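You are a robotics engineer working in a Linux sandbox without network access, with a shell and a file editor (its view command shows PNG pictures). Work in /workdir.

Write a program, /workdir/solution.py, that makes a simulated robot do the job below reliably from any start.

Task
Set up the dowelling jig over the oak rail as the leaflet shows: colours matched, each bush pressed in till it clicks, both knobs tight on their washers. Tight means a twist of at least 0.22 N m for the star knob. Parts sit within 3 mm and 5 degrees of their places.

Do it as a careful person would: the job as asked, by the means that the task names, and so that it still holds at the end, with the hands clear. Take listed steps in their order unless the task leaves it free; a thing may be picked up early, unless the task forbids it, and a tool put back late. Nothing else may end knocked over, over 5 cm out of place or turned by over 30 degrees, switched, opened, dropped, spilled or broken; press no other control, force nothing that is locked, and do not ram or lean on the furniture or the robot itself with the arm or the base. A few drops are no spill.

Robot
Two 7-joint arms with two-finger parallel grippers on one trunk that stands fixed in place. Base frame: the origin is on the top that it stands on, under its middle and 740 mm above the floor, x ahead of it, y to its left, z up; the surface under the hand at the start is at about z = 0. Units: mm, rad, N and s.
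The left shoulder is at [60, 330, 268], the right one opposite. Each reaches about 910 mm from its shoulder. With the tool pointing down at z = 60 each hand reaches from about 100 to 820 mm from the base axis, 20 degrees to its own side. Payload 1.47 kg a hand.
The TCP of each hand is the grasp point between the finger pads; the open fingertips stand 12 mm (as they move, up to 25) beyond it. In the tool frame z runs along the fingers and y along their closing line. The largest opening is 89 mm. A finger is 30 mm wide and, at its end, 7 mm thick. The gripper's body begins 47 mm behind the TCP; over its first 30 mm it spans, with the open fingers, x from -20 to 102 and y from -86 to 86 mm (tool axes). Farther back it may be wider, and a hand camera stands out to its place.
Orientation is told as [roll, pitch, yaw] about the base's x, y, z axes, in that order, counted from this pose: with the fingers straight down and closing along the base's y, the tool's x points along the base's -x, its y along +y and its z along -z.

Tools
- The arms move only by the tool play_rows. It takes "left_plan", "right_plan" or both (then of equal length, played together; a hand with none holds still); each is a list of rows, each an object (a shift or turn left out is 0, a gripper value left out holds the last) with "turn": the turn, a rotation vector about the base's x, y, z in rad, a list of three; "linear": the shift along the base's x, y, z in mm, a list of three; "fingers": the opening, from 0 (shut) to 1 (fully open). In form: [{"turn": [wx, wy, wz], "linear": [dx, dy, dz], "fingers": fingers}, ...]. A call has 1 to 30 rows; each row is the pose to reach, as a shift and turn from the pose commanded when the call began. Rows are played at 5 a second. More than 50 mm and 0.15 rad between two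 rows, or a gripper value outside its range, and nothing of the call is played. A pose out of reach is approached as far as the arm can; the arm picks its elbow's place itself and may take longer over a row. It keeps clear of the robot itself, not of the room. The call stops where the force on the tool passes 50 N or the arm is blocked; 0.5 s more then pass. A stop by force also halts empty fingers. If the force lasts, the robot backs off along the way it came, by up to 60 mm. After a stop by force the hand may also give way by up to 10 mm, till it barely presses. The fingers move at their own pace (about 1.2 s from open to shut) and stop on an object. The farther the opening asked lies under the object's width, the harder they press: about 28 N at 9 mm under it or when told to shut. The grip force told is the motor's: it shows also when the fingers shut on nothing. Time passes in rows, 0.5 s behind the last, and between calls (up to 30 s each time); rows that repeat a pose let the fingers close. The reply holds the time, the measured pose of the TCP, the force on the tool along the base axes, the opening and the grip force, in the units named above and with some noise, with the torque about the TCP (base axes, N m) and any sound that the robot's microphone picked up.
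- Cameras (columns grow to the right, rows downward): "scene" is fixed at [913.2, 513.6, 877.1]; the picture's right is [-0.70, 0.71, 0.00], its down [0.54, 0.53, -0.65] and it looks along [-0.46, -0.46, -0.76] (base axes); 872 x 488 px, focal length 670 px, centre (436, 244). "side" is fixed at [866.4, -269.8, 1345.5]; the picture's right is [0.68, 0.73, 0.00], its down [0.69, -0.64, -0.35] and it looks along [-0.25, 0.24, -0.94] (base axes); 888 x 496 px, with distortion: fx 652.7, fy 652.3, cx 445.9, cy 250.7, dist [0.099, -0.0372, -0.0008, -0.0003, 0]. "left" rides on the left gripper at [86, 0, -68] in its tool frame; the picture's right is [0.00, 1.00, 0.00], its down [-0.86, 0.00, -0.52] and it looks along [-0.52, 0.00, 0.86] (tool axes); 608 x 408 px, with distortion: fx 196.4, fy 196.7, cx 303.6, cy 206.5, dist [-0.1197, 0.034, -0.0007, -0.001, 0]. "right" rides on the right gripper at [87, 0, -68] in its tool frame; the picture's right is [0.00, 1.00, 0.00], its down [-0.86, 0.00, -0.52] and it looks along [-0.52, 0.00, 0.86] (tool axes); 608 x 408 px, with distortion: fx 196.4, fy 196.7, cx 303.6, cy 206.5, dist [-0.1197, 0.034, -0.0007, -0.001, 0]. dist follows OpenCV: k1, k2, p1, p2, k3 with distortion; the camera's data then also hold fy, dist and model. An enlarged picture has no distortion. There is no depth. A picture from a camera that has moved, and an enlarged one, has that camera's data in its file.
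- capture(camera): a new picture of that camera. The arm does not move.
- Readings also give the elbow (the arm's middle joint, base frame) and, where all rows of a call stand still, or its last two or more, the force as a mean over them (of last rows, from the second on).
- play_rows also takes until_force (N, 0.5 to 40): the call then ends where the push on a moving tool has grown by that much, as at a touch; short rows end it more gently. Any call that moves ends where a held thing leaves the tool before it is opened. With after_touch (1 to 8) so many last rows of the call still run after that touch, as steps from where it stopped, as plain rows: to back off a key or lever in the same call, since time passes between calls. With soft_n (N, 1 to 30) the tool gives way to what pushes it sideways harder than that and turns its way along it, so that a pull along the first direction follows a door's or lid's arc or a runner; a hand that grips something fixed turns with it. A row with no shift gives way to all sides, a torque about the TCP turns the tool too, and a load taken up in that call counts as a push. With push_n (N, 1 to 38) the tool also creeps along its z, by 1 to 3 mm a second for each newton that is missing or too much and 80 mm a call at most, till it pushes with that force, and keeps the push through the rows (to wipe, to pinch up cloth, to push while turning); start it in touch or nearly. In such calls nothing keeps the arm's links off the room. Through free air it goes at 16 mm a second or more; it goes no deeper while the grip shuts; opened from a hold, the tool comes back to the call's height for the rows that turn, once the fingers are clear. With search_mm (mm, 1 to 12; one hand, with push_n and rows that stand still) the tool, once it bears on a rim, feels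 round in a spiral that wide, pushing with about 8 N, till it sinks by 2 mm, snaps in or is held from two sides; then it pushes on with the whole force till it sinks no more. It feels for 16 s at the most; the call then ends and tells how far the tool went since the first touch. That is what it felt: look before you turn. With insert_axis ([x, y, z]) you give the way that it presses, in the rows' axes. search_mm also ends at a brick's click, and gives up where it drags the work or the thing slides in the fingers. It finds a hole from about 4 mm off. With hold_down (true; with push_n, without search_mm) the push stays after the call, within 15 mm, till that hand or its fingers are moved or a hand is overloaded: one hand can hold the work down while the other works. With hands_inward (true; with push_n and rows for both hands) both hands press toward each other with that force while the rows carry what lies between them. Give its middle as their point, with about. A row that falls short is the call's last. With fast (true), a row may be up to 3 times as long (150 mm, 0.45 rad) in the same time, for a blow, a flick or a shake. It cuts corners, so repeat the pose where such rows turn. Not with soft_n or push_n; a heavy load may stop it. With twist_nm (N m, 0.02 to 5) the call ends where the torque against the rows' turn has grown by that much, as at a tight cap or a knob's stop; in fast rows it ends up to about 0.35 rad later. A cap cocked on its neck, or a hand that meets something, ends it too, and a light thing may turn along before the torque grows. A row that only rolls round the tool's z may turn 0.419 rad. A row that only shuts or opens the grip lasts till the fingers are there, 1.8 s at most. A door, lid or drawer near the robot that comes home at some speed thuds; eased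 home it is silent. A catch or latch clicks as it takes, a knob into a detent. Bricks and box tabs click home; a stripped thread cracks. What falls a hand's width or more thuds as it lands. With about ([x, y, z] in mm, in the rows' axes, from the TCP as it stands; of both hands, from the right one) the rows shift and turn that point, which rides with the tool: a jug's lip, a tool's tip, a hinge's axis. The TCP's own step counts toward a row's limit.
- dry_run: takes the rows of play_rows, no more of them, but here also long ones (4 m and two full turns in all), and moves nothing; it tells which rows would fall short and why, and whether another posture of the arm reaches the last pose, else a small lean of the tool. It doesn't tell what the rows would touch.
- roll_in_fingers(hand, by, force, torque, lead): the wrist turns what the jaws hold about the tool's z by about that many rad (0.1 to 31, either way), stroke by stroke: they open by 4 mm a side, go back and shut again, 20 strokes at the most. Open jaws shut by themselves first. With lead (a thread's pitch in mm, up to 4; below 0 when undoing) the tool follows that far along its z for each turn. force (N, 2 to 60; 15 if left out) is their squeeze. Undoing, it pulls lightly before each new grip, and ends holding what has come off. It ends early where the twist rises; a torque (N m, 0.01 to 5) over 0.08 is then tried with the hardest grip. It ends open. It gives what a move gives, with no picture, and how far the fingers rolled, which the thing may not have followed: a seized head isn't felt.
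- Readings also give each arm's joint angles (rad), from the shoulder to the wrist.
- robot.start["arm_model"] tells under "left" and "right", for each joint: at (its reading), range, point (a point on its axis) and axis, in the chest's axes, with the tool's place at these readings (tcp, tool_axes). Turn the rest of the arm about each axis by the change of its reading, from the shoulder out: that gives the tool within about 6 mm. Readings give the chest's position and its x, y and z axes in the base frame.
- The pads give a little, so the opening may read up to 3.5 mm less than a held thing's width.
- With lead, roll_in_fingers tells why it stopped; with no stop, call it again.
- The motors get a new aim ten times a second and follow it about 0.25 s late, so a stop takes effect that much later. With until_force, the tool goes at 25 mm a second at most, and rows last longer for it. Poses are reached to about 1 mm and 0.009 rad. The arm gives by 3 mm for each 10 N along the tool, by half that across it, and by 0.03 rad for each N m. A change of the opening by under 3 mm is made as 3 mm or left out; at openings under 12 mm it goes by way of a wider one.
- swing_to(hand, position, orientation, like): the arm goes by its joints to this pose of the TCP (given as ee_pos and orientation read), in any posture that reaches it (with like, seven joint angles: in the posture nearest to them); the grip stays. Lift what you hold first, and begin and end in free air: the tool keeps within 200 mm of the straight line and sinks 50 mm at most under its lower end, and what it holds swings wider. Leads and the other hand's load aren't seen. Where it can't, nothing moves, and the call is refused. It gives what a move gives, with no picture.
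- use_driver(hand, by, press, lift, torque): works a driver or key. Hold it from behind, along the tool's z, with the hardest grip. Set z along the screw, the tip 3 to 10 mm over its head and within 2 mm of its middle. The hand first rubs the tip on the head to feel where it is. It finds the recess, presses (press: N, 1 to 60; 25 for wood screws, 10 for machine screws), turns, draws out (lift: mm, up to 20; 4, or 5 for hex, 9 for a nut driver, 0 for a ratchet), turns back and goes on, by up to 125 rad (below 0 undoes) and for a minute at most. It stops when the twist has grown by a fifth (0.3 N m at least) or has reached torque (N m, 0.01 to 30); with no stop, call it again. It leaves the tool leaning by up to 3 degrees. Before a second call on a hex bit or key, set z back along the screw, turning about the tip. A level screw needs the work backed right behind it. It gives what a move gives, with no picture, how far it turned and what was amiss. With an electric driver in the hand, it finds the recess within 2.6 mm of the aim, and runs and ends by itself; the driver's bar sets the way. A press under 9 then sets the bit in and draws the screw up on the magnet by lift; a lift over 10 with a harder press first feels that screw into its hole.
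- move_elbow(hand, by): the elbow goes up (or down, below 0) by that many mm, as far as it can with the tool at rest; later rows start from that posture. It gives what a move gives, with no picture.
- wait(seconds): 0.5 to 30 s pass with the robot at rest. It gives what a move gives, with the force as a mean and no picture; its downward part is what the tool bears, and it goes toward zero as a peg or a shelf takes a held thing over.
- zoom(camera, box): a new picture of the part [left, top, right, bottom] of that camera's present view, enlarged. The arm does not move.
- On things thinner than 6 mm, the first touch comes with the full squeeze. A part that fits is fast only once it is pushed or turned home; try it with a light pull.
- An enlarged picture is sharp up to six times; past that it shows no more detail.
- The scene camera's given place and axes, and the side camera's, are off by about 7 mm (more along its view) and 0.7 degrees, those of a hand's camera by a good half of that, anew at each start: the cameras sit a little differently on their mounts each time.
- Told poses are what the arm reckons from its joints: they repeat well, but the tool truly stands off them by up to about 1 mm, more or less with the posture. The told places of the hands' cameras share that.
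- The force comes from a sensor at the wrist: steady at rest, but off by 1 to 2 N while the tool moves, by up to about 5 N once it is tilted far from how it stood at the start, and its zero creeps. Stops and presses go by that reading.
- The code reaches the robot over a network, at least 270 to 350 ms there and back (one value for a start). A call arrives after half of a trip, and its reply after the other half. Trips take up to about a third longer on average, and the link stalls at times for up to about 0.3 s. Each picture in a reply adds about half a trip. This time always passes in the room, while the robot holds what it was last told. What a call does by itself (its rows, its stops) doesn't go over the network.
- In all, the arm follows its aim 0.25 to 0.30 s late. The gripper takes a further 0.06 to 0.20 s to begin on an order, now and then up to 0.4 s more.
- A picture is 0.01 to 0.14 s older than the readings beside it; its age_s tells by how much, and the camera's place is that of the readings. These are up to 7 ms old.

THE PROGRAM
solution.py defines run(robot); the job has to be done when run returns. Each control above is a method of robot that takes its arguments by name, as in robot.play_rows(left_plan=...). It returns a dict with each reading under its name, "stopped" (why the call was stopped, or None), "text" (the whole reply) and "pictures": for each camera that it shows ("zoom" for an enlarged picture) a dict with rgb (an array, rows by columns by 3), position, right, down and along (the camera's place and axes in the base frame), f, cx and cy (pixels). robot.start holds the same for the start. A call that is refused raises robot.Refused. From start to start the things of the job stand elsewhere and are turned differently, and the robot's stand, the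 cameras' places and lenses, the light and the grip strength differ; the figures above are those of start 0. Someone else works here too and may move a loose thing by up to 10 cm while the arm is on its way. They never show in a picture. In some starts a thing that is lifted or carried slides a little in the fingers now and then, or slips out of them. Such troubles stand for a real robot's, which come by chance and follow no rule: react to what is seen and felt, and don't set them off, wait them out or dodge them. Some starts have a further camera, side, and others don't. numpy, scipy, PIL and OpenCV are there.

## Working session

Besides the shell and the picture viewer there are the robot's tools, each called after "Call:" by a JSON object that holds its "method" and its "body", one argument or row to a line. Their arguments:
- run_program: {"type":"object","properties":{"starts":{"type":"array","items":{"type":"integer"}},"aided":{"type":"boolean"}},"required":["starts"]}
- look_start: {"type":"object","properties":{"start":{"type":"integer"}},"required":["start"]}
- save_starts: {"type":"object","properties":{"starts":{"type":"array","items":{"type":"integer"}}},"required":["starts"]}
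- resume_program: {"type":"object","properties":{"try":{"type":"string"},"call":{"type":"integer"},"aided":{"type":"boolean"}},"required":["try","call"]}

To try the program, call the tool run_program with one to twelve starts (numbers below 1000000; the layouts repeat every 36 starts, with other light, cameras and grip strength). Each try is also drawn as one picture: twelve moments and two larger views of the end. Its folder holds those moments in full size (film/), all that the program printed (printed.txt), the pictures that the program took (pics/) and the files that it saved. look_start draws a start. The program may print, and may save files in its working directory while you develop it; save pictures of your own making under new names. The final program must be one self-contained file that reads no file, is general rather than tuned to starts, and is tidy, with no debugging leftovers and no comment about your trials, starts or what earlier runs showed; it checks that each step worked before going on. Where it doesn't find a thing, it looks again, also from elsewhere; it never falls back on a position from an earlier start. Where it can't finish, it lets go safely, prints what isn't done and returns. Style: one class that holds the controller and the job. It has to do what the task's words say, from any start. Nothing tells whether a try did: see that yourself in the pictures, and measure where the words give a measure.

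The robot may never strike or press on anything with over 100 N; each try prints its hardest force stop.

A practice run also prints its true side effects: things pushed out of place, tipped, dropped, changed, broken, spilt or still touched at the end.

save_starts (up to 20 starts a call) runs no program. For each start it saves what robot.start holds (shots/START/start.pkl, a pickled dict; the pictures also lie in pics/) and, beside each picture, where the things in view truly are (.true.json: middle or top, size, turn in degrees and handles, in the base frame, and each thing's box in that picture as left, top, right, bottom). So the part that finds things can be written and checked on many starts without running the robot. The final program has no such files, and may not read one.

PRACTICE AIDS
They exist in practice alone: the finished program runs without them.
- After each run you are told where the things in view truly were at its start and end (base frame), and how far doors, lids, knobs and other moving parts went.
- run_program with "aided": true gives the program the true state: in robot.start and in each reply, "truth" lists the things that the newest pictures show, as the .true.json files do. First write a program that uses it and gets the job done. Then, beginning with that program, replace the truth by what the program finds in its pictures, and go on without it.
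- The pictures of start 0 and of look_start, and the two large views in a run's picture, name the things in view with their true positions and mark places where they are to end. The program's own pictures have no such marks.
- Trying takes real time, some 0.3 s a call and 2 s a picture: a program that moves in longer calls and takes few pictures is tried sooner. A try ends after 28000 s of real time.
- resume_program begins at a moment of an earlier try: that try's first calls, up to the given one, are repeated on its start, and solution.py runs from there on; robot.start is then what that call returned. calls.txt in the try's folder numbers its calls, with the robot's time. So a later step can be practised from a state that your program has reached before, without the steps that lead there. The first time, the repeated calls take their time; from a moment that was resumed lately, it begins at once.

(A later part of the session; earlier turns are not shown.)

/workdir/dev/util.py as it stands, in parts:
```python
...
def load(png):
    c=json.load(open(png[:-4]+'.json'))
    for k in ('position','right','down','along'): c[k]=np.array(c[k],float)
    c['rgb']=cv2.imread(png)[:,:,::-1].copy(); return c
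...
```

```bash
cd /workdir; cat dev/p1_geom.py
```

```text
"""Set up the dowelling jig: rail, guide bar, three bushes, two washers, two knobs.

Every thing is a small model of boxes and cylinders. The same models serve to
find the things in the pictures, to measure them in the fingers and to keep
the arms clear of them. Units are mm, rad and N; poses are 4 x 4 matrices.
"""
import functools
import itertools

import cv2
import numpy as np
from scipy.sparse.csgraph import dijkstra
from scipy.spatial.transform import Rotation

X, Y, Z = np.eye(3)
DOWN = np.diag([-1.0, 1.0, -1.0])
HANDS = ("left", "right")


# ---------------------------------------------------------------- geometry

def turn(vector):
    return Rotation.from_rotvec(vector).as_matrix()


def turn_vector(R):
    return Rotation.from_matrix(R).as_rotvec()


def unit(v):
    return v / np.maximum(np.linalg.norm(v, axis=-1, keepdims=True), 1e-9)


def pose(p=(0, 0, 0), R=np.eye(3)):
    T = np.eye(4)
    T[:3, :3], T[:3, 3] = R, p
    return T


def inverse(T):
    return pose(-T[:3, :3].T @ T[:3, 3], T[:3, :3].T)


def apply(T, points):
    return np.asarray(points) @ T[:3, :3].T + T[:3, 3]


def shifted(T, shift):
    return pose(T[:3, 3] + shift, T[:3, :3])


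def angle(a, b):
    return float(np.arccos(np.clip(unit(a) @ unit(b), -1, 1)))


def align(a, b):
    """The least turn that takes direction a to direction b."""
    axis = np.cross(a, b)
    if np.linalg.norm(axis) < 1e-6:
        axis = np.cross(a, X if abs(a[0]) < 0.9 else Y)
    return turn(unit(axis) * angle(a, b))


def heading(v):
    return float(np.arctan2(v[1], v[0]))


def wrapped(a, period=2 * np.pi):
    return (a + period / 2) % period - period / 2


def ramp(x, low, high):
    return np.clip((x - low) / (high - low), 0, 1)


def box(paint, x, y, z, frame=np.eye(4), **extra):
    """A solid that spans the given (from, to) ranges of a frame."""
    ends = np.array([x, y, z], float)
    half = np.abs(ends[:, 1] - ends[:, 0]) / 2
    corners = np.array(list(itertools.product((-1, 1), repeat=3))) * half
    T = frame @ pose(ends.mean(1))
    return dict(paint=paint, T=T, half=half, round=0, corners=apply(T, corners), **extra)


def cylinder(paint, radius, z, at=(0, 0), **extra):
    half = np.array([radius, radius, abs(z[1] - z[0]) / 2])
    a = np.arange(48) * np.pi / 24
    corners = np.vstack([np.c_[np.cos(a), np.sin(a), np.full(48, s)] for s in (-1, 1)]) * half
    T = pose([*at, np.mean(z)])
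    return dict(paint=paint, T=T, half=half, round=2, corners=apply(T, corners), **extra)


def ball(centre, radius):
    return dict(box(None, *[(c - radius, c + radius) for c in centre]), round=3)


def placed(solids, T):
    return [dict(s, T=T @ s["T"], corners=apply(T, s["corners"])) for s in solids]


def distance(solid, points):
    """Signed distance of points from a solid."""
    p = solid["T"][:3, :3].T @ (points - solid["T"][:3, 3]).reshape(-1, 3).T
    k = max(solid["round"], 1)
    p[k - 1] = np.sqrt((p[:k] ** 2).sum(0))
    p = np.abs(p[k - 1:]) - solid["half"][k - 1:, None]
    return (np.sqrt((np.maximum(p, 0) ** 2).sum(0)) + np.minimum(p.max(0), 0)).reshape(points.shape[:-1])


def clearance(points, margins, solids, floor=0.0):
    """For each set of points, the least room (up to 20 mm) that is left beyond their margins."""
    room = points[..., 2] - floor
    low, high = points.min((0, 1)), points.max((0, 1))
    for s in solids:
        near = margins.max() + 20
        a, b = s["corners"].min(0) - near, s["corners"].max(0) + near
        if (a < high).all() and (b > low).all():
            inside = np.ones(room.shape, bool)
            for i in range(3):
                inside &= (points[..., i] > a[i]) & (points[..., i] < b[i])
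            room[inside] = np.minimum(room[inside], distance(s, points[inside]) - s.get("margin", 0))
    return np.minimum((room - margins).min(1), 20)


def surface(solid, spacing):
    """Points on a solid's surface."""
    steps = [np.linspace(-1, 1, int(np.ceil(2 * h / spacing)) + 1 + (h < 1e-6)) for h in solid["half"]]
    p = np.array(list(itertools.product(*steps)))
    p = p[np.abs(p).max(1) == 1]
    if solid["round"]:
        p[:, :2] = unit(p[:, :2]) * np.abs(p[:, :2]).max(1, keepdims=True)
    return apply(solid["T"], p * solid["half"])


def trace(solid, origin, rays, grow=0.0):
    """How far along each ray it enters the solid; infinite where it misses."""
    R, half = solid["T"][:3, :3], np.maximum(solid["half"] + grow, 1e-3)
    o, d, k = (origin - solid["T"][:3, 3]) @ R, R.T @ rays.T + 1e-12, solid["round"]
    middle, width = -o[:, None] / d, half[:, None] / np.abs(d)
    near, far = (middle - width).max(0), (middle + width).min(0)
    if k:
        a, b = (d[:k] ** 2).sum(0), o[:k] @ d[:k]
        root = b * b - a * (o[:k] @ o[:k] - half[0] ** 2)
        width = np.sqrt(np.maximum(root, 0))
        near = np.maximum(near, (-b - width) / a)
        far = np.where(root > 0, np.minimum(far, (-b + width) / a), -np.inf)
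    return np.where((near <= far) & (far > 0), near, np.inf)


# ---------------------------------------------------------------- pictures

def project(view, points):
    """Array coordinates (column, row) of points; far outside for those behind the lens."""
    p = (np.asarray(points) - view["T"][:3, 3]) @ view["T"][:3, :3]
    depth = np.maximum(p[..., 2], 1e-3)
    x, y = np.clip(p[..., 0] / depth, -4, 4), np.clip(p[..., 1] / depth, -4, 4)
    if view["dist"] is not None:
        k1, k2, p1, p2, _ = view["dist"]
        r = np.minimum(x * x + y * y, 4.5)
        s = 1 + k1 * r + k2 * r * r
        x, y = (x * s + 2 * p1 * x * y + p2 * (r + 2 * x * x),
                y * s + p1 * (r + 2 * y * y) + 2 * p2 * x * y)
    uv = np.stack([x, y], -1) * view["f"] + view["centre"]
    return np.where(p[..., 2:] > 5, uv, -1e4)


def in_picture(view, uv, margin=1):
    rows, columns = view["rgb"].shape[:2]
    return ((uv >= margin) & (uv <= np.array([columns, rows]) - 1 - margin)).all(-1)


def rays_through(view, uv):
    flat = (np.asarray(uv, float).reshape(-1, 2) - view["centre"]) / view["f"]
    if view["dist"] is not None:
        flat = cv2.undistortPoints(flat[:, None], np.eye(3), np.array(view["dist"], float))[:, 0]
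    return unit(np.c_[flat, np.ones(len(flat))]) @ view["T"][:3, :3].T


def sample(image, uv):
    """Interpolated values of an image on a two-dimensional grid of coordinates."""
    return cv2.remap(image, uv.astype(np.float32), None, cv2.INTER_LINEAR, borderMode=cv2.BORDER_REPLICATE)


def likeness(paint, rgb):
    """How much colours look like a paint, from 0 to 1. The bench top has brightness 1."""
    r, g, b = np.moveaxis(rgb, -1, 0)
    light = np.maximum(np.maximum(r, g), b)
    r, g, b = np.log(r + 0.04), np.log(g + 0.04), np.log(b + 0.04)
    warm, yellow = r - g, (r + g) / 2 - b
    if paint == "green":
        return ramp(warm, -0.09, -0.17) * ramp(np.abs(yellow), 0.32, 0.2)
    if paint == "red":
        return ramp(warm, 0.42, 0.6) * ramp(yellow - warm, 0.25, 0.0)
    if paint == "blue":
        return ramp(yellow, -0.25, -0.45) * ramp(light, 0.2, 0.35)
    if paint == "yellow":
        return ramp(yellow - warm, 0.45, 0.65) * ramp(light, 0.3, 0.5)
    if paint == "brass":
        glare = ramp(light, 1.65, 1.85) * ramp(warm, 0.15, 0.1) * ramp(yellow, 0.12, 0.25)
        return np.maximum(ramp(yellow - warm, 0.38, 0.55) * ramp(light, 0.3, 0.5), glare)
    if paint == "wood":
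        return (ramp(warm, 0.04, 0.11) * ramp(warm, 0.55, 0.42) * ramp(yellow, 0.14, 0.26)
                * ramp(yellow - warm, 0.65, 0.48) * ramp(light, 0.35, 0.55))
    plain = ramp(np.abs(warm), 0.17, 0.09) * ramp(np.abs(yellow), 0.26, 0.15)
    if paint == "grey":
        return plain * ramp(light, 0.45, 0.7)
    if paint == "steel":
        return plain * ramp(light, 0.2, 0.4)
    if paint == "paper":
        return plain * ramp(light, 1.15, 1.4)
    if paint == "frame":
        return ramp(light, 1.0, 0.75) * ramp(warm, -0.12, -0.05) * ramp(warm, 0.4, 0.3)
    tinted = ramp(warm, -0.12, -0.2) * ramp(light, 0.3, 0.45)
    return ramp(light, 0.8, 0.6) * (1 - tinted) * ramp(np.abs(yellow) * light, 0.2, 0.1)


def outline(view, corners, spacing):
    """Points on the outline of a convex body, with the outward normals in the picture."""
    p = (corners - view["T"][:3, 3]) @ view["T"][:3, :3]
    if p[:, 2].min() < 5:
        return np.zeros((0, 3)), np.zeros((0, 2))
    flat = (p[:, :2] / p[:, 2:] * view["f"]).astype(np.float32)
    hull = cv2.convexHull(flat, returnPoints=False)[:, 0]
    ring = np.r_[hull, hull[0]]
    run = np.r_[0, np.cumsum(np.linalg.norm(np.diff(flat[ring], axis=0), axis=1))]
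    count = int(np.clip(run[-1] / spacing, 12, 240))
    at = (np.arange(count) + 0.5) * run[-1] / count
    side = np.searchsorted(run, at) - 1
    a, b = corners[ring[side]], corners[ring[side + 1]]
    points = a + (b - a) * ((at - run[side]) / (run[side + 1] - run[side]))[:, None]
    along = unit(project(view, points + 0.1 * unit(b - a)) - project(view, points))
    return points, np.c_[along[:, 1], -along[:, 0]]


def edges(view, solids, others=()):
    """The visible outline points of the painted solids: places, picture normals, solid numbers."""
    found = [(*outline(view, s["corners"], 7), i) for i, s in enumerate(solids) if s["paint"]]
    points, normals = np.vstack([f[0] for f in found]), np.vstack([f[1] for f in found])
    owner = np.concatenate([np.full(len(f[0]), f[2]) for f in found])
    keep = in_picture(view, project(view, points), 3)
    points, normals, owner = points[keep], normals[keep], owner[keep]
    eye = view["T"][:3, 3]
    rays, depth = unit(points - eye), np.linalg.norm(points - eye, axis=1)
    paints = np.array([str(s["paint"]) for s in solids])[owner]
    keep = np.ones(len(points), bool)
    for i, s in enumerate(solids):
        if s["half"].min() > 0.2:
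            hit = trace(s, eye, rays, -0.2)
            keep &= (owner == i) | ((hit > depth) & ~(np.isfinite(hit) & (paints == s["paint"])))
    for s in others:
        hit = trace(s, eye, rays, 0.7)
        keep &= (hit > depth) & ~(np.isfinite(hit) & (paints == "dark") & (s["paint"] == "dark"))
    return points[keep], normals[keep], owner[keep]


def match(view, solids, others, reach):
    """Pair a model's outlines with the picture's edges within about `reach` mm.

    Returns the points, for each the way in which a shift moves it across its
    edge, how far (mm) it has to go, and how well (0 to 1) an edge supports it.
    """
    points, normals, owner = edges(view, solids, others)
    if len(points) == 0:
        return points, points, np.zeros(0), np.zeros(0)
    uv = project(view, points)
    slope = np.stack([((project(view, points + 0.1 * e) - uv) * normals).sum(1) * 10 for e in np.eye(3)], 1)
    scale = np.linalg.norm(slope, axis=1)
    sigma = np.maximum(reach * scale, 1.2)[:, None]
    offsets = np.linspace(-2.5, 2.5, 31) * sigma
    step = np.maximum(sigma / 6, 1.0)[..., None] * normals[:, None]
    line = uv[:, None] + offsets[..., None] * normals[:, None]
    inner, outer = sample(view["rgb"], line - step), sample(view["rgb"], line + step)
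    contrast = np.linalg.norm(inner - outer, axis=-1) / (0.3 + (inner + outer).mean(-1) / 2)
    inner, outer = sample(view["rgb"], line - 2.5 * step), sample(view["rgb"], line + 2.5 * step)
    agree = np.ones_like(contrast)
    for i in np.unique(owner):
        paint, rows = solids[i]["paint"], owner == i
        if paint != "edge":
            inside = likeness(paint, inner[rows])
            agree[rows] = inside * (1 - 0.8 * likeness(paint, outer[rows]))
    strength = ramp(contrast, 0.06, 3.0) ** 0.5 * (0.03 + agree)
    weight = (strength * contrast ** 0.5) ** 2 * np.exp(-0.5 * (offsets / sigma) ** 2) + 1e-12
    weight /= weight.sum(1, keepdims=True)
    shift = (weight * offsets).sum(1)
    support = ramp((weight * strength).sum(1), 0.03, 0.2) * np.exp(-0.125 * (shift / sigma[:, 0]) ** 4)
    return points, slope / scale[:, None], shift / scale, support


def equations(view, solids, others, reach, centre):
    """Weighted rows that tie a small shift and a turn about a centre to the edges in a picture."""
    points, across, shift, support = match(view, solids, others, reach)
    weight = np.sqrt(support / (1 + (shift / reach) ** 2) / 8) / max(0.15, 0.4 * reach, view["doubt"])
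    return np.c_[across, np.cross(points - centre, across)] * weight[:, None], shift * weight


def resemblance(view, solids, others):
    """How well a picture shows the solids, from 0 to 1, and what share of them is in sight."""
    corners = project(view, np.vstack([s["corners"] for s in solids]))
    low, high = corners.min(0), corners.max(0)
    if low.min() < -5e3:
        return 0.0, 0.0
    pad = 0.1 * (high - low).min()
    uv = np.stack(np.meshgrid(*np.linspace(low - pad, high + pad, 56).T), -1)
    eye, rays = view["T"][:3, 3], rays_through(view, uv)
    depths = np.array([trace(s, eye, rays) - 0.05 * (s["half"].min() < 0.2) for s in solids])
    depth, nearest = depths.min(0), depths.argmin(0)
    hit = np.isfinite(depth)
    free = in_picture(view, uv).ravel()
    middle = np.linalg.norm(solids[0]["T"][:3, 3] - eye)
    for s in others:
        behind = np.where(hit, depth, np.inf if s["paint"] == solids[0]["paint"] else middle)
        free &= trace(s, eye, rays, 1.0) >= behind
    share = (hit & free).sum() / max(hit.sum(), 1)
    if share < 0.1:
        return 0.0, share
    rgb, paints = sample(view["rgb"], uv).reshape(-1, 3), np.array([str(s["paint"]) for s in solids])[nearest]
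    scores, weights = [], []
    for paint in set(paints[hit & free]) - {"edge", "None"}:
        where = hit & free & (paints == paint)
        scores.append(likeness(paint, rgb[where]).mean())
        weights.append(np.sqrt(where.sum()))
    fill = np.average(scores, weights=weights) if scores else 0.0
    if solids[0]["round"] and (free & ~hit).any():
        fill /= 1 + likeness(solids[0]["paint"], rgb[free & ~hit]).sum() / (hit & free).sum()
    _, _, shift, support = match(view, solids, others, 0.6)
    fit = (support * np.exp(-(shift / (0.6 + view["doubt"])) ** 2)).mean() if len(shift) else 0.0
    return float(np.sqrt(fill * fit)), share
```

```bash
cd /workdir; cat dev/p2_models.py; cat dev/p3_motion.py; cat dev/t_kin.py; cat dev/rec.py; cat dev/util.py
```

```text
# ------------------------------------------------------------------ models
# A solid without paint only hides things and stands in the way; a flat one is
# only a mark to be seen. Round parts have their origin in the middle of the
# piece that the fingers take, with z up when they stand the right way.

COLOURS = ("red", "yellow", "blue")
PLATE_TOP, RAIL_TOP, BAR_TOP, STUD_TOP = 12.0, 36.0, 48.0, 66.0
STUD_X, BUSH_X, THREAD_PITCH = 118.0, dict(zip(COLOURS, (-50.0, 0.0, 50.0))), 1.25
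BORE = dict(zip(COLOURS, (3.6, 4.6, 5.6)))
SHANK = dict(zip(COLOURS, (6.0, 7.0, 8.0)))


def label(colour, y, z):
    return box(colour, (BUSH_X[colour] - 17, BUSH_X[colour] + 17), y, (z, z))


def bush_model(colour):
    return [cylinder(colour, 12.8, (-6, 6)), cylinder("steel", SHANK[colour], (-17, -6)),
            cylinder("dark", BORE[colour], (6, 6)), cylinder("dark", BORE[colour] - 0.5, (-17, -17))]


LEAFLET_FACE = pose((0, -96.5, 0), turn(-0.52 * X))
MODELS = {
    "bed": [box("grey", (-139.8, 139.8), (-54.8, 54.8), (0, 11.4)),
            box("frame", (-102.1, 102.1), (-34.6, 34.6), (PLATE_TOP, 19.4)),
            *[label(c, (-51.8, -38.2), PLATE_TOP) for c in COLOURS],
            *[cylinder(None, 4, (PLATE_TOP, STUD_TOP - 0.5), (x, 0)) for x in (-STUD_X, STUD_X)],
            *[cylinder("edge", 3, (STUD_TOP, STUD_TOP), (x, 0)) for x in (-STUD_X, STUD_X)]],
    "board": [box("wood", (-94.8, 94.8), (-89.6, 89.6), (0, 9)),
              box(None, (-85, 85), (-77, -43), (9, 22)),
              box("edge", (-84.8, 84.8), (-76.8, -43), (22, 22)),
              *[cylinder(None, 3, (9, 21), (x, y)) for x in (-45, 45) for y in (-3, 58)]],
    "tray": [box("steel", (-140, 140), (-75, 75), (0, 9)),
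             *[box("wood", (x - 6, x + 6), (15, 65), (9, 17)) for x in (-85, 85)]],
    "leaflet": [box("paper", (-210, 210), (0, 3), (0, 303), LEAFLET_FACE, margin=10),
                box(None, (-210, 210), (-96.5, 96.5), (0, 4), margin=3),
                box(None, (-135, 135), (-10, 65), (0, 145))],
    "rail": [box("wood", (-90, 90), (-22.5, 22.5), (-12, 12))],
    "bar": [box("steel", (-134, 134), (-20, 20), (-6, 6)),
            *[label(c, (-20, -13), 6) for c in COLOURS],
            *[cylinder("edge", SHANK[c] + 1, (6, 6), (BUSH_X[c], 0)) for c in COLOURS],
            *[cylinder("edge", 4.5, (6, 6), (x, 0)) for x in (-STUD_X, STUD_X)]],
    "washer": [cylinder("brass", 12.95, (-3, 3)),
               *[cylinder("edge", 4.2, (z, z)) for z in (-3, 3)]],
    "knob": [cylinder("dark", 15.7, (-6.2, 6.2)), cylinder("dark", 9.5, (-22.2, -6.2)),
             *[cylinder("dark", 5.1, (-6.2, 6.2), 15.4 * turn(k * np.pi / 3 * Z)[:2, 0]) for k in range(6)]],
    **{c: bush_model(c) for c in COLOURS},
}
TRUNK = [cylinder(None, 48, (0, 60)), box(None, (-90, 60), (-32, 32), (60, 125)),
         cylinder(None, 26, (0, 1200), (-5, 0))]
TALLEST = 275.0             # nothing on the bench stands higher
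FULL_OPENING = 88.7
STRETCHED_ELBOW = 2.45      # the fourth joint's reading just short of a straight arm
JOINT_WEIGHTS = np.array([1.5, 1.5, 1.0, 1.2, 0.7, 0.7, 0.35])


def finger_tip(opening):
    """How far the finger tips stand beyond the TCP: the linkage swings them out as they shut."""
    return float(np.sqrt(53 ** 2 - (opening / 2 - 10) ** 2) - 28)


def hand_model(opening):
    """The fingers, their linkage and the gripper's body, in the tool frame."""
    tip, y = finger_tip(opening) - 0.6, opening / 2
    solids = []
    for s in (-1, 1):
        solids += [box("dark", (-14.8, 14.8), (s * y, s * (y + 7.25)), (tip - 38, tip)),
                   box(None, (-8, 8), (s * (y + 6), s * (y + 14.4)), (tip - 45, tip - 6.5)),
                   box(None, (-17, 17), (s * (y + 2), s * (y + 24)), (tip - 70, tip - 36)),
                   box(None, (-7, 7), (s * (y + 2), s * (0.72 * y + 55)), (tip - 100, tip - 54))]
    camera = pose((91, 0, -82), turn(-0.54 * Y))
    return solids + [box(None, (-23, 30), (-52, 52), (-90, -47)), box(None, (-34, 37), (-52, 52), (-150, -90)),
                     box(None, (-56, -33), (-18, 18), (-119, -79)),
                     box(None, (-13, 13), (-13, 13), (-13, 13), camera, lens=True),
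                     box(None, (-70, -12), (-5, 5), (-6, 6), pose((91, 0, -83), turn(-0.6 * Y)), lens=True),
                     box(None, (-9, 9), (30, 52), (-173, -155)), cylinder(None, 38, (-290, -150))]


@functools.lru_cache(maxsize=64)
def hand_points(opening, fine):
    """Points on the hand and the room that each needs: little at work, more on the way."""
    points, margins = [], []
    for s in hand_model(opening):
        finger = s["T"][2, 3] > -20
        if s["paint"]:
            s = dict(s, half=s["half"] + (0.2, 0, 0.6))
        points.append(surface(s, (5 if finger else 18) if fine else 40))
        margins.append(np.full(len(points[-1]), (0.6 if finger else 7) if fine else 20))
    return np.vstack(points), np.concatenate(margins)


def kind(name):
    return name.split()[0]


class JigSetter:
    """The controller of both arms and the job that they do."""

    def __init__(self, robot):
        self.robot = robot
        self.state = dict(robot.start)
        self.random = np.random.default_rng(0)
        self.arms = {hand: self.read_arm(hand) for hand in HANDS}
        self.rest = {hand: self.rest_posture(hand) for hand in HANDS}
        self.mount = {hand: np.eye(4) for hand in HANDS}
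        self.mount_views = {hand: [] for hand in HANDS}
        self.gain = {}
        self.calibrated = set()
        self.active = None      # the hand that is not at rest
        self.things = {}        # name -> pose, for all that lies somewhere
        self.held = None        # (name, pose in the tool frame) of what the active hand holds
        self.done = []          # the parts that are in their places
        self.bench = None       # map of the bare bench top
        self.plans = {}

    # ------------------------------------------------------------ readings

    def call(self, control, **arguments):
        reply = getattr(self.robot, control)(**arguments)
        self.state.update({key: value for key, value in reply.items() if key != "pictures"})
        return reply

    def tool(self, hand):
        R = Rotation.from_euler("xyz", self.state[f"{hand}_orientation"]).as_matrix()
        return pose(self.state[f"{hand}_ee_pos"], R @ DOWN)

    def joints(self, hand):
        return np.array(self.state[f"{hand}_joint angles"], float)

    def opening(self, hand):
        return float(self.state[f"{hand}_opening"])

    def force(self, hand):
        return np.array(self.state[f"{hand}_force"], float)

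    # ---------------------------------------------------------- kinematics

    def read_arm(self, hand):
        """An arm's joint twists, and balls that cover its links, at its first readings."""
        model = self.state["arm_model"][hand]
        chest = pose(self.state["chest position"], np.array(self.state["chest axes"]).T)
        points, axes = apply(chest, model["point"]), np.array(model["axis"]) @ chest[:3, :3].T
        twists = np.zeros((7, 4, 4))
        for twist, point, axis in zip(twists, points, unit(axes)):
            twist[:3, :3] = np.cross(np.eye(3), axis)
            twist[:3, 3] = np.cross(point, axis)
        tool = chest @ pose(model["tcp"], Rotation.from_matrix(np.array(model["tool_axes"]).T).as_matrix())
        shoulder, elbow, wrist = points[0], points[3], points[4]
        side = -np.sign(shoulder[1])
        upper, fore = unit(points[2] - shoulder), axes[4] * np.sign(axes[4] @ (wrist - elbow))
        balls = [(0, shoulder - z * Z, 63) for z in (0, 60, 120, 180, 240)]
        balls += [(2, shoulder + along * upper + side * out * axes[1], 57)
                  for along, out in ((0, 60), (70, 55), (130, 15), (190, 0), (250, 0))]
        balls += [(3, elbow + out * axes[3], 57) for out in (-55, 0, 55)]
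        balls += [(4, wrist - back * fore, 55) for back in (320, 250)]
        balls += [(5, wrist - back * fore - side * out * axes[5], 47)
                  for back, out in ((175, 15), (115, 45), (55, 58), (0, 58), (0, 0))]
        balls += [(6, (wrist + apply(tool, -230 * Z)) / 2, 47)]
        link, centres, radii = (np.array(column) for column in zip(*balls))
        low, high = np.array(model["range"]).T + [[0.1], [-0.1]]
        high[3] = min(high[3], STRETCHED_ELBOW)
        return dict(at=np.array(model["at"]), low=low, high=high, twists=twists, points=points, axes=axes,
                    tool=tool, link=link, centres=np.c_[centres, np.ones(len(centres))], radii=radii)

    def links(self, hand, Q):
        """The displacement of the base and of each link, for each posture in Q."""
        arm = self.arms[hand]
        a = (Q - arm["at"])[..., None, None]
        turns = np.eye(4) + np.sin(a) * arm["twists"] + (1 - np.cos(a)) * (arm["twists"] @ arm["twists"])
        chain = [np.broadcast_to(np.eye(4), (len(Q), 4, 4))]
        for j in range(7):
            chain.append(chain[-1] @ turns[:, j])
        return np.stack(chain, 1)

    def tools(self, hand, Q):
        return self.links(hand, Q)[:, 7] @ self.arms[hand]["tool"]

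    def balls(self, hand, links):
        arm = self.arms[hand]
        return (links[:, arm["link"], :3] @ arm["centres"][..., None])[..., 0]

    def solve(self, hand, targets, seeds):
        """Postures near the seeds that reach the target poses, and which of them do."""
        arm, Q, rounds = self.arms[hand], np.array(seeds, float), 26
        for i in range(rounds + 1):
            links = self.links(hand, Q)
            tool = links[:, 7] @ arm["tool"]
            error = np.c_[(targets[:, :3, 3] - tool[:, :3, 3]) / 300,
                          turn_vector(targets[:, :3, :3] @ tool[:, :3, :3].transpose(0, 2, 1))]
            if i == rounds:
                break
            axes = (links[:, :7, :3, :3] @ arm["axes"][..., None])[..., 0]
            points = (links[:, :7, :3, :3] @ arm["points"][..., None])[..., 0] + links[:, :7, :3, 3]
            J = np.concatenate([np.cross(axes, tool[:, None, :3, 3] - points) / 300, axes], 2)
            pull = np.zeros_like(Q)
            if i < rounds - 6:
                pull[:, 2] = 0.5 * (seeds[:, 2] - Q[:, 2])
            rest = error - (pull[:, None] @ J)[:, 0]
            damping = (0.02 if i < rounds - 10 else 0.001) * np.eye(6)
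            step = pull + (J @ np.linalg.solve(J.transpose(0, 2, 1) @ J + damping, rest[..., None]))[..., 0]
            Q += step / np.maximum(1, np.abs(step[:, :6]).max(1, keepdims=True) / 0.5)
            Q[:, :6] = np.clip(Q[:, :6], arm["low"][:6], arm["high"][:6])
        Q[:, 6] = wrapped(Q[:, 6])
        return Q, (np.linalg.norm(error, axis=1) < 0.004) & (np.abs(Q[:, 6]) < arm["high"][6])

    def seeds(self, hand, targets, swivel=0.0, roll=0.0):
        """Rough elbow-up postures for the target poses."""
        arm = self.arms[hand]
        wrist = targets[:, :3, 3] - 250 * targets[:, :3, 2] - arm["points"][0]
        far = np.clip(np.linalg.norm(wrist, axis=1), 200, 680)
        Q = np.zeros((len(targets), 7))
        Q[:, 0] = np.arctan2(wrist[:, 1], wrist[:, 0]) * np.sign(arm["axes"][0][2])
        Q[:, 1], Q[:, 2], Q[:, 3], Q[:, 4] = far / 350 - 1.2, swivel, far / 290 - 0.4, roll
        Q[:, 5] = Q[:, 3] - Q[:, 1]
        twist = turn_vector(self.tools(hand, Q)[:, :3, :3].transpose(0, 2, 1) @ targets[:, :3, :3])[:, 2]
        Q[:, 6] = twist * np.sign(arm["axes"][6] @ arm["tool"][:3, 2])
        return Q

    def rest_posture(self, hand):
        shoulder = self.arms[hand]["points"][0]
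        R = turn(np.sign(shoulder[1]) * 0.95 * Z)
        target = pose(shoulder * (1, 1, 0) + R @ (290, 0, 370), R @ DOWN)[None]
        seed = self.seeds(hand, target)
        posture = self.solve(hand, target, seed)[0][0]
        posture[6] = 0.0
        return posture

    # ---------------------------------------------------------- collisions

    def robot_solids(self, hand, posture, opening):
        links = self.links(hand, posture[None])
        balls = [ball(c, r) for c, r in zip(self.balls(hand, links)[0], self.arms[hand]["radii"])]
        return balls + placed(hand_model(opening), links[0, 7] @ self.arms[hand]["tool"])

    def scene(self, skip=None):
        """The solids of the trunk and of all known things."""
        things = [placed(MODELS[kind(name)], T) for name, T in self.things.items() if name != skip]
        return TRUNK + [s for solids in things for s in solids if s["half"].min() > 0.2]

    def obstacles(self, hand, skip=None, resting=True):
        """What a hand has to keep clear of, with the other arm at rest or as it stands now."""
        other = HANDS[hand == "left"]
        arm = self.robot_solids(other, self.rest[other] if resting else self.joints(other), 89)
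        return self.scene(skip) + [dict(s, margin=10) for s in arm]

    def room(self, hand, Q, obstacles, points, margins):
        """The room that an arm and the given points of its tool have in each posture."""
        arm, links = self.arms[hand], self.links(hand, Q)
        tools, balls, link = links[:, 7] @ arm["tool"], self.balls(hand, links), arm["link"]
        floor = 0.0 if "leaflet" in self.things else TALLEST
        at = points @ tools[:, :3, :3].transpose(0, 2, 1) + tools[:, None, :3, 3]
        room = np.minimum(clearance(at, margins, obstacles, floor),
                          clearance(balls[:, link > 2], arm["radii"][link > 2] + 12, obstacles))
        for own, radii, against in ((at, margins * 0 + 8, link < 5),
                                    (balls[:, link > 4], arm["radii"][link > 4], link < 3)):
            gaps = np.linalg.norm(own[:, :, None] - balls[:, None, against], axis=-1)
            room = np.minimum(room, (gaps - radii[:, None] - arm["radii"][against]).min((1, 2)))
        return room

    def swept_points(self, opening, load=None):
        """The points of a hand on its way, with those of what it carries."""
        points, margins = hand_points(round(opening), False)
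        if load:
            solids = placed(MODELS[kind(load[0])], load[1])
            extra = np.vstack([surface(s, 25) for s in solids[:2] if s["half"].min() > 0.2])
            points, margins = np.vstack([points, extra]), np.r_[margins, np.full(len(extra), 12)]
        return points, margins

    def postures(self, hand, targets, obstacles, opening, load=None, below=None):
        """The best free posture for each target pose and its cost, infinite where there is none.

        `below` holds the poses to which the hand then has to go on in a straight line.
        """
        arm, count = self.arms[hand], len(targets)
        now = self.joints(hand) if hand == self.active else self.rest[hand]
        seeds = [np.tile(now, (count, 1))] if hand == self.active else []
        seeds += [self.seeds(hand, targets, swivel, roll)
                  for swivel, roll in ((0, 0), (0.6, -1.2), (-0.6, 1.2))]
        Q, good = self.solve(hand, np.tile(targets, (len(seeds), 1, 1)), np.vstack(seeds))
        index = np.flatnonzero(good)
        cost = np.full(len(Q), np.inf)
        if len(index):
            P = Q[index]
            room = self.room(hand, P, obstacles, *self.swept_points(opening, load))
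            ends = P
            if below is not None:
                ends, reached = self.solve(hand, below[index % count], P)
                points, margins = hand_points(round(opening), False)
                body = points[:, 2] < -45
                room = np.minimum(room, self.room(hand, ends, obstacles, points[body], margins[body] * 0))
                room[~reached | (np.abs(ends - P).max(1) > 0.7)] = -99
            slack = np.minimum(np.minimum(P, ends) - arm["low"], arm["high"] - np.maximum(P, ends))
            cost[index] = (0.12 * np.abs((P - now) * JOINT_WEIGHTS).sum(1) + 0.25 * np.abs(P[:, 2])
                           + 0.1 * np.abs(P[:, 4]) + 0.6 * ramp(slack, 0.35, 0).sum(1) + 0.02 * (20 - room))
            cost[index[room < -4]] = np.inf
        best = cost.reshape(len(seeds), count).argmin(0) * count + np.arange(count)
        return Q[best], cost[best]

    # -------------------------------------------------------------- motion

    def route(self, hand, goal, obstacles):
        """Postures that lead from the present one to the goal through free air."""
        arm, start = self.arms[hand], self.joints(hand)
        swept = self.swept_points(self.opening(hand), self.held if hand == self.active else None)
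        ends = np.array([start, goal])
        least = min(0.0, self.room(hand, ends, obstacles, *swept).min()) - 2

        def free(a, b):
            steps = int(np.abs((b - a) * JOINT_WEIGHTS).sum() / 0.07) + 3
            return self.room(hand, np.linspace(a, b, steps), obstacles, *swept).min() >= least

        if free(start, goal):
            return [goal]
        seeds = np.repeat(ends, 6, 0)
        raised = self.tools(hand, seeds)
        raised[:, 2, 3] += np.tile((50, 110, 190, 110, 200, 290), 2)
        inward = (arm["points"][0] - raised[:, :3, 3])[:, :2]
        raised[:, :2, 3] += (inward - 330 * unit(inward)) * np.tile((0, 0, 0, 0.6, 0.6, 1), 2)[:, None]
        raised = self.solve(hand, raised, seeds)[0]
        for spread in (0.25, 0.6):
            share = self.random.uniform(size=(50, 1))
            extra = raised[self.random.integers(6, size=50)] * share
            extra += raised[self.random.integers(6, 12, size=50)] * (1 - share)
            extra[10:] += self.random.normal(0, spread, (40, 7))
            extra = np.clip(np.vstack([raised, extra]), arm["low"], arm["high"])
            nodes = np.vstack([ends, extra[self.room(hand, extra, obstacles, *swept) >= least + 2]])
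            lengths = np.linalg.norm((nodes[:, None] - nodes) * JOINT_WEIGHTS, axis=-1) + 0.3
            checked = set()
            while len(checked) < 250:
                before = dijkstra(lengths, indices=0, return_predecessors=True)[1]
                if before[1] < 0:
                    break
                path = [1]
                while path[-1] != 0:
                    path.append(before[path[-1]])
                for a, b in zip(path, path[1:]):
                    if (a, b) not in checked:
                        checked.add((a, b))
                        if not free(nodes[a], nodes[b]):
                            lengths[a, b] = lengths[b, a] = 0
                            break
                else:
                    return list(nodes[path[-2::-1]])
        raise RuntimeError(f"no free way for the {hand} arm")

    def swing(self, hand, posture, target=None):
        """Go to a posture by the joints, in legs so short that the tool keeps near a straight line."""
        line = np.linspace(self.joints(hand), posture, 13)
        tools = self.tools(hand, line)
        p = tools[:, :3, 3]
        stray = np.linalg.norm(np.cross(p - p[0], unit(p[-1] - p[0])), axis=1).max()
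        if stray > 140 or p[:, 2].min() < min(p[0, 2], p[-1, 2]) - 30:
            self.swing(hand, line[6])
            return self.swing(hand, posture, target)
        target = tools[-1] if target is None else target
        try:
            reply = self.call("swing_to", hand=hand, position=target[:3, 3].tolist(), like=posture.tolist(),
                              orientation=Rotation.from_matrix(target[:3, :3] @ DOWN).as_euler("xyz").tolist())
        except self.robot.Refused as refusal:
            raise RuntimeError(f"the {hand} arm can't swing there ({refusal})") from None
        if np.linalg.norm(self.tool(hand)[:3, 3] - target[:3, 3]) > 12:
            raise RuntimeError(f"the {hand} arm stopped short ({reply['stopped']})")

    def park(self, hand):
        if np.abs(self.joints(hand) - self.rest[hand]).max() > 0.25:
            for posture in self.route(hand, self.rest[hand], self.obstacles(hand, resting=False)):
                self.swing(hand, posture)

    def travel(self, hand, posture, target):
        """Bring a hand to a pose through free air, with the other one out of its way."""
        if hand != self.active:
            self.park(HANDS[hand == "left"])
            self.active = hand
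        route = self.route(hand, posture, self.obstacles(hand, resting=False))
        for via in route[:-1]:
            self.swing(hand, via)
        self.swing(hand, posture, target)

    def slide(self, hand, target, step=12.0, **options):
        """Move the tool straight to a pose, by at most `step` mm a row."""
        now = self.tool(hand)
        shift, spin = target[:3, 3] - now[:3, 3], turn_vector(target[:3, :3] @ now[:3, :3].T)
        count = int(np.clip(np.ceil(max(np.linalg.norm(shift) / step, np.linalg.norm(spin) / 0.07)), 1, 30))
        rows = [{"linear": (shift * s).tolist(), "turn": (spin * s).tolist()}
                for s in np.arange(1, count + 1) / count]
        return self.call("play_rows", **{f"{hand}_plan": rows}, **options)

    def set_fingers(self, hand, opening):
        share = float(np.clip(opening / FULL_OPENING, 0, 1))
        return self.call("play_rows", **{f"{hand}_plan": [{"fingers": share}]})

    def rise(self, hand, height):
        """Lift the tool straight up, drawing it in if the arm would be too stretched."""
        target = self.tool(hand)
        target[2, 3] = max(target[2, 3], height)
        inward = unit((self.arms[hand]["points"][0] - target[:3, 3]) * (1, 1, 0))
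        tries = np.array([shifted(target, inward * d) for d in (0, 20, 40, 70)])
        good = self.solve(hand, tries, np.tile(self.joints(hand), (4, 1)))[1]
        if target[2, 3] > self.tool(hand)[2, 3] + 2:
            self.slide(hand, tries[good.argmax()], 25)
import pickle,time,types,sys
exec(''.join(open(f'dev/{f}.py').read() for f in ('p1_geom','p2_models','p3_motion')))
np.set_printoptions(precision=2,suppress=True,linewidth=160)
st=pickle.load(open('shots/4/start.pkl','rb'))
j=JigSetter(types.SimpleNamespace(start=st)); j.things['leaflet']=pose([556,-66,0],turn(np.radians(-82)*Z))
print(j.rest, [j.tools(h,j.rest[h][None])[0,:3,3] for h in HANDS])
rng=np.random.default_rng(1)
for h in HANDS:
    S=j.arms[h]['points'][0]*(1,1,0)
    for tilt in (0,.5,1.05):
        row=[]
        for r in (140,180,220,300,450,600,700,760,820):
            T=np.array([pose(S+(r,0,40)if 0 else S+turn(np.sign(S[1])*.3*Z)@(r,0,40),turn(rng.uniform(0,6.3)*Z)@turn(tilt*Y)@DOWN) for i in range(40)])
            t=time.time(); Q,c=j.postures(h,np.array([shifted(x,60*Z) for x in T]),j.obstacles(h),40,below=T); row.append(np.isfinite(c).mean())
        print(h,tilt,np.array(row),round(time.time()-t,2))
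import sys; sys.path.insert(0,'dev')
log=pickle.load(open('runs/005_start0/log.pkl','rb')); j=JigSetter(types.SimpleNamespace(start=log[0][2]))
e=[j.tools('left',np.array([r['left_joint angles']]))[0,:3,3]-r['left_ee_pos'] for n,k,r in log if n=='swing_to' and 'refused' not in r]; print(np.abs(e).max(0))


# ---- development recorder ----
import pickle as _pickle, os as _os, time as _time
class _Rec:
    def __init__(self, robot):
        self._r = robot; self.Refused = robot.Refused; self.start = robot.start; self.log = [('start', {}, self._strip(robot.start))]
    @staticmethod
    def _strip(r):
        r = dict(r); r['pictures'] = {k: {a: b for a, b in p.items() if a != 'rgb'} for k, p in r.get('pictures', {}).items()}
        return r
    def __getattr__(self, name):
        def call(**k):
            try:
                r = getattr(self._r, name)(**k)
            except self.Refused as e:
                self.log.append((name, k, {'refused': str(e)})); self.save(); raise
            self.log.append((name, k, self._strip(r)))
            if len(self.log) % 10 == 0: self.save()
            return r
        return call
    def save(self):
        _pickle.dump(self.log, open('log.pkl', 'wb'))
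_inner_run = run
def run(robot):
    rec = _Rec(robot)
    try:
        _inner_run(rec)
    finally:
        rec.save()
import json,cv2,pickle,glob,numpy as np
from scipy.spatial.transform import Rotation as Rot
R0=np.diag([-1.,1,-1])
def load(png):
    c=json.load(open(png[:-4]+'.json'))
    for k in ('position','right','down','along'): c[k]=np.array(c[k],float)
    c['rgb']=cv2.imread(png)[:,:,::-1].copy(); return c
def proj(c,P):
    d=np.asarray(P,float)-c['position']; z=d@c['along']; x=d@c['right']/z; y=d@c['down']/z
    if 'dist' in c:
        k1,k2,p1,p2,_=c['dist']; r=x*x+y*y; s=1+k1*r+k2*r*r
        x,y=x*s+2*p1*x*y+p2*(r+2*x*x), y*s+p1*(r+2*y*y)+2*p2*x*y
    return np.stack([c['cx']+c['f']*x,c['cy']+c.get('fy',c['f'])*y],-1)
def rect(c,o,ex,ey,xr,yr,s,step=10,off=-0.5):
    xs=np.arange(xr[0],xr[1],1/s); ys=np.arange(yr[0],yr[1],1/s)
    P=np.asarray(o)+xs[None,:,None]*np.asarray(ex)+ys[:,None,None]*np.asarray(ey)
    u=(proj(c,P)+off).astype(np.float32)
    im=cv2.remap(c['rgb'],u[...,0],u[...,1],cv2.INTER_CUBIC)[:,:,::-1].copy()
    ov=im.copy()
    if step:
        for x in np.arange(np.ceil(xr[0]/step)*step,xr[1],step):
            i=int(round((x-xr[0])*s)); cv2.line(ov,(i,0),(i,im.shape[0]),(255,0,255),1)
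        for y in np.arange(np.ceil(yr[0]/step)*step,yr[1],step):
            i=int(round((y-yr[0])*s)); cv2.line(ov,(0,i),(im.shape[1],i),(255,0,255),1)
        im=cv2.addWeighted(im,.65,ov,.35,0)
        k=step*(2 if step*s<34 else 1)
        for x in np.arange(np.ceil(xr[0]/k)*k,xr[1],k): cv2.putText(im,'%g'%x,(int((x-xr[0])*s)-8,12),0,.4,(0,0,255),1)
        for y in np.arange(np.ceil(yr[0]/k)*k,yr[1],k): cv2.putText(im,'%g'%y,(0,int((y-yr[0])*s)+4),0,.4,(0,0,255),1)
    return im
def toolpose(r,h):
    return np.array(r[h+'_ee_pos'],float), Rot.from_euler('xyz',r[h+'_orientation']).as_matrix()@R0
def runlog(d):
    """log entries with their pictures attached"""
    log=pickle.load(open(d+'/log.pkl','rb')); files=sorted(f for f in glob.glob(d+'/pics/*.png') if not f.split('/')[-1].startswith('000'))
    files.sort(key=lambda f:int(f.split('/')[-1].split('_')[0]))
    i=0; out=[]; last=dict(log[0][2])
    for n,k,r in log[1:]:
        last={**last,**{a:b for a,b in r.items() if a!='pictures'}}
        f=None
        if r.get('pictures'): f=files[i]; i+=1
        out.append((n,k,dict(last),f))
    return log[0][2],out
```

View /workdir/start0/pics/000_scene.png

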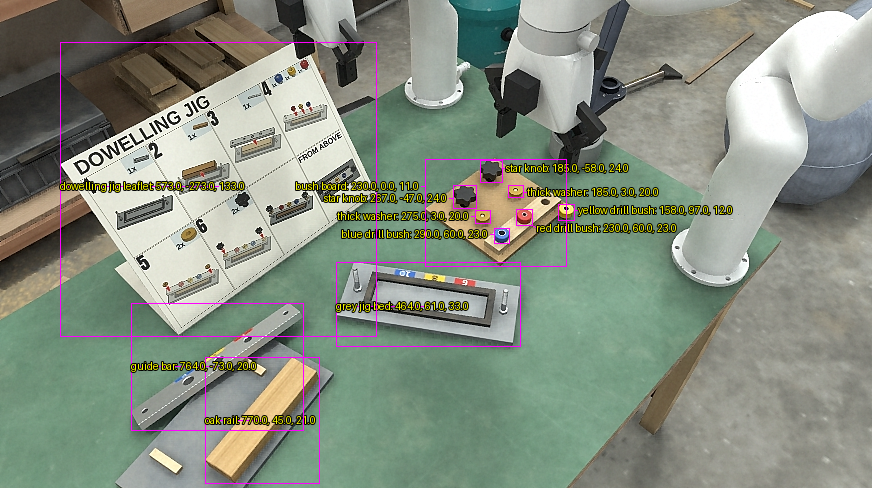

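```bash
cd /workdir; python3 -c "
import pickle,numpy as np
np.set_printoptions(precision=2,suppress=True,linewidth=160)
st=pickle.load(open('shots/4/start.pkl','rb'))
for h in ('left','right'):
    m=st['arm_model'][h]
    for k,v in m.items(): print(h,k,np.array(v).round(2).tolist())
    print(st[h+'_ee_pos'],st[h+'_elbow'])
"; python3 dev/t_kin.py
```

```text
left at [0.75, 0.03, 0.08, 1.74, -0.0, 1.37, -2.31]
left range [[-3.05, 3.05], [-2.02, 2.06], [-3.05, 3.05], [-0.05, 3.16], [-3.05, 3.05], [-1.66, 3.11], [-3.05, 3.05]]
left point [[60.0, 330.0, 0.0], [60.0, 330.0, 0.0], [67.3, 323.1, 292.9], [102.7, 284.3, 291.1], [339.1, 24.8, 298.6], [339.1, 24.8, 298.6], [390.2, -31.5, 201.6]]
left axis [[0.0, 0.0, -1.0], [0.68, 0.73, 0.0], [-0.02, 0.02, -1.0], [0.74, 0.67, -0.0], [-0.66, 0.72, 0.2], [0.74, 0.67, -0.0], [0.0, 0.0, 1.0]]
{'left': array([-0.95, -0.62,  0.  ,  2.19,  0.  ,  1.58,  0.  ]), 'right': array([-0.95, -0.62, -0.  ,  2.18, -0.  ,  1.58,  0.  ])} [array([228.71, 565.7 , 370.  ]), array([ 228.47, -566.03,  370.  ])]
left 0 [0. 0. 0. 0. 1. 1. 1. 0. 0.] 0.02
left 0.5 [0.   0.   0.   0.03 0.68 0.93 0.45 0.4  0.  ] 0.02
left 1.05 [0.25 0.23 0.33 0.5  0.7  0.72 0.42 0.45 0.33] 0.04
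right 0 [0. 0. 0. 0. 1. 1. 1. 0. 0.] 0.02
right 0.5 [0.   0.   0.   0.05 0.72 0.9  0.6  0.55 0.23] 0.04
right 1.05 [0.28 0.07 0.25 0.42 0.55 0.55 0.42 0.35 0.3 ] 0.04
[0.67 0.96 0.67]Traceback (most recent call last):
  File "<string>", line 7, in <module>
    for k,v in m.items(): print(h,k,np.array(v).round(2).tolist())
                                    ~~~~~~~~~~~~~~~~~^^^
numpy._core._exceptions._UFuncOutputCastingError: Cannot cast ufunc 'multiply' output from dtype('float64') to dtype('bool') with casting rule 'same_kind'
```

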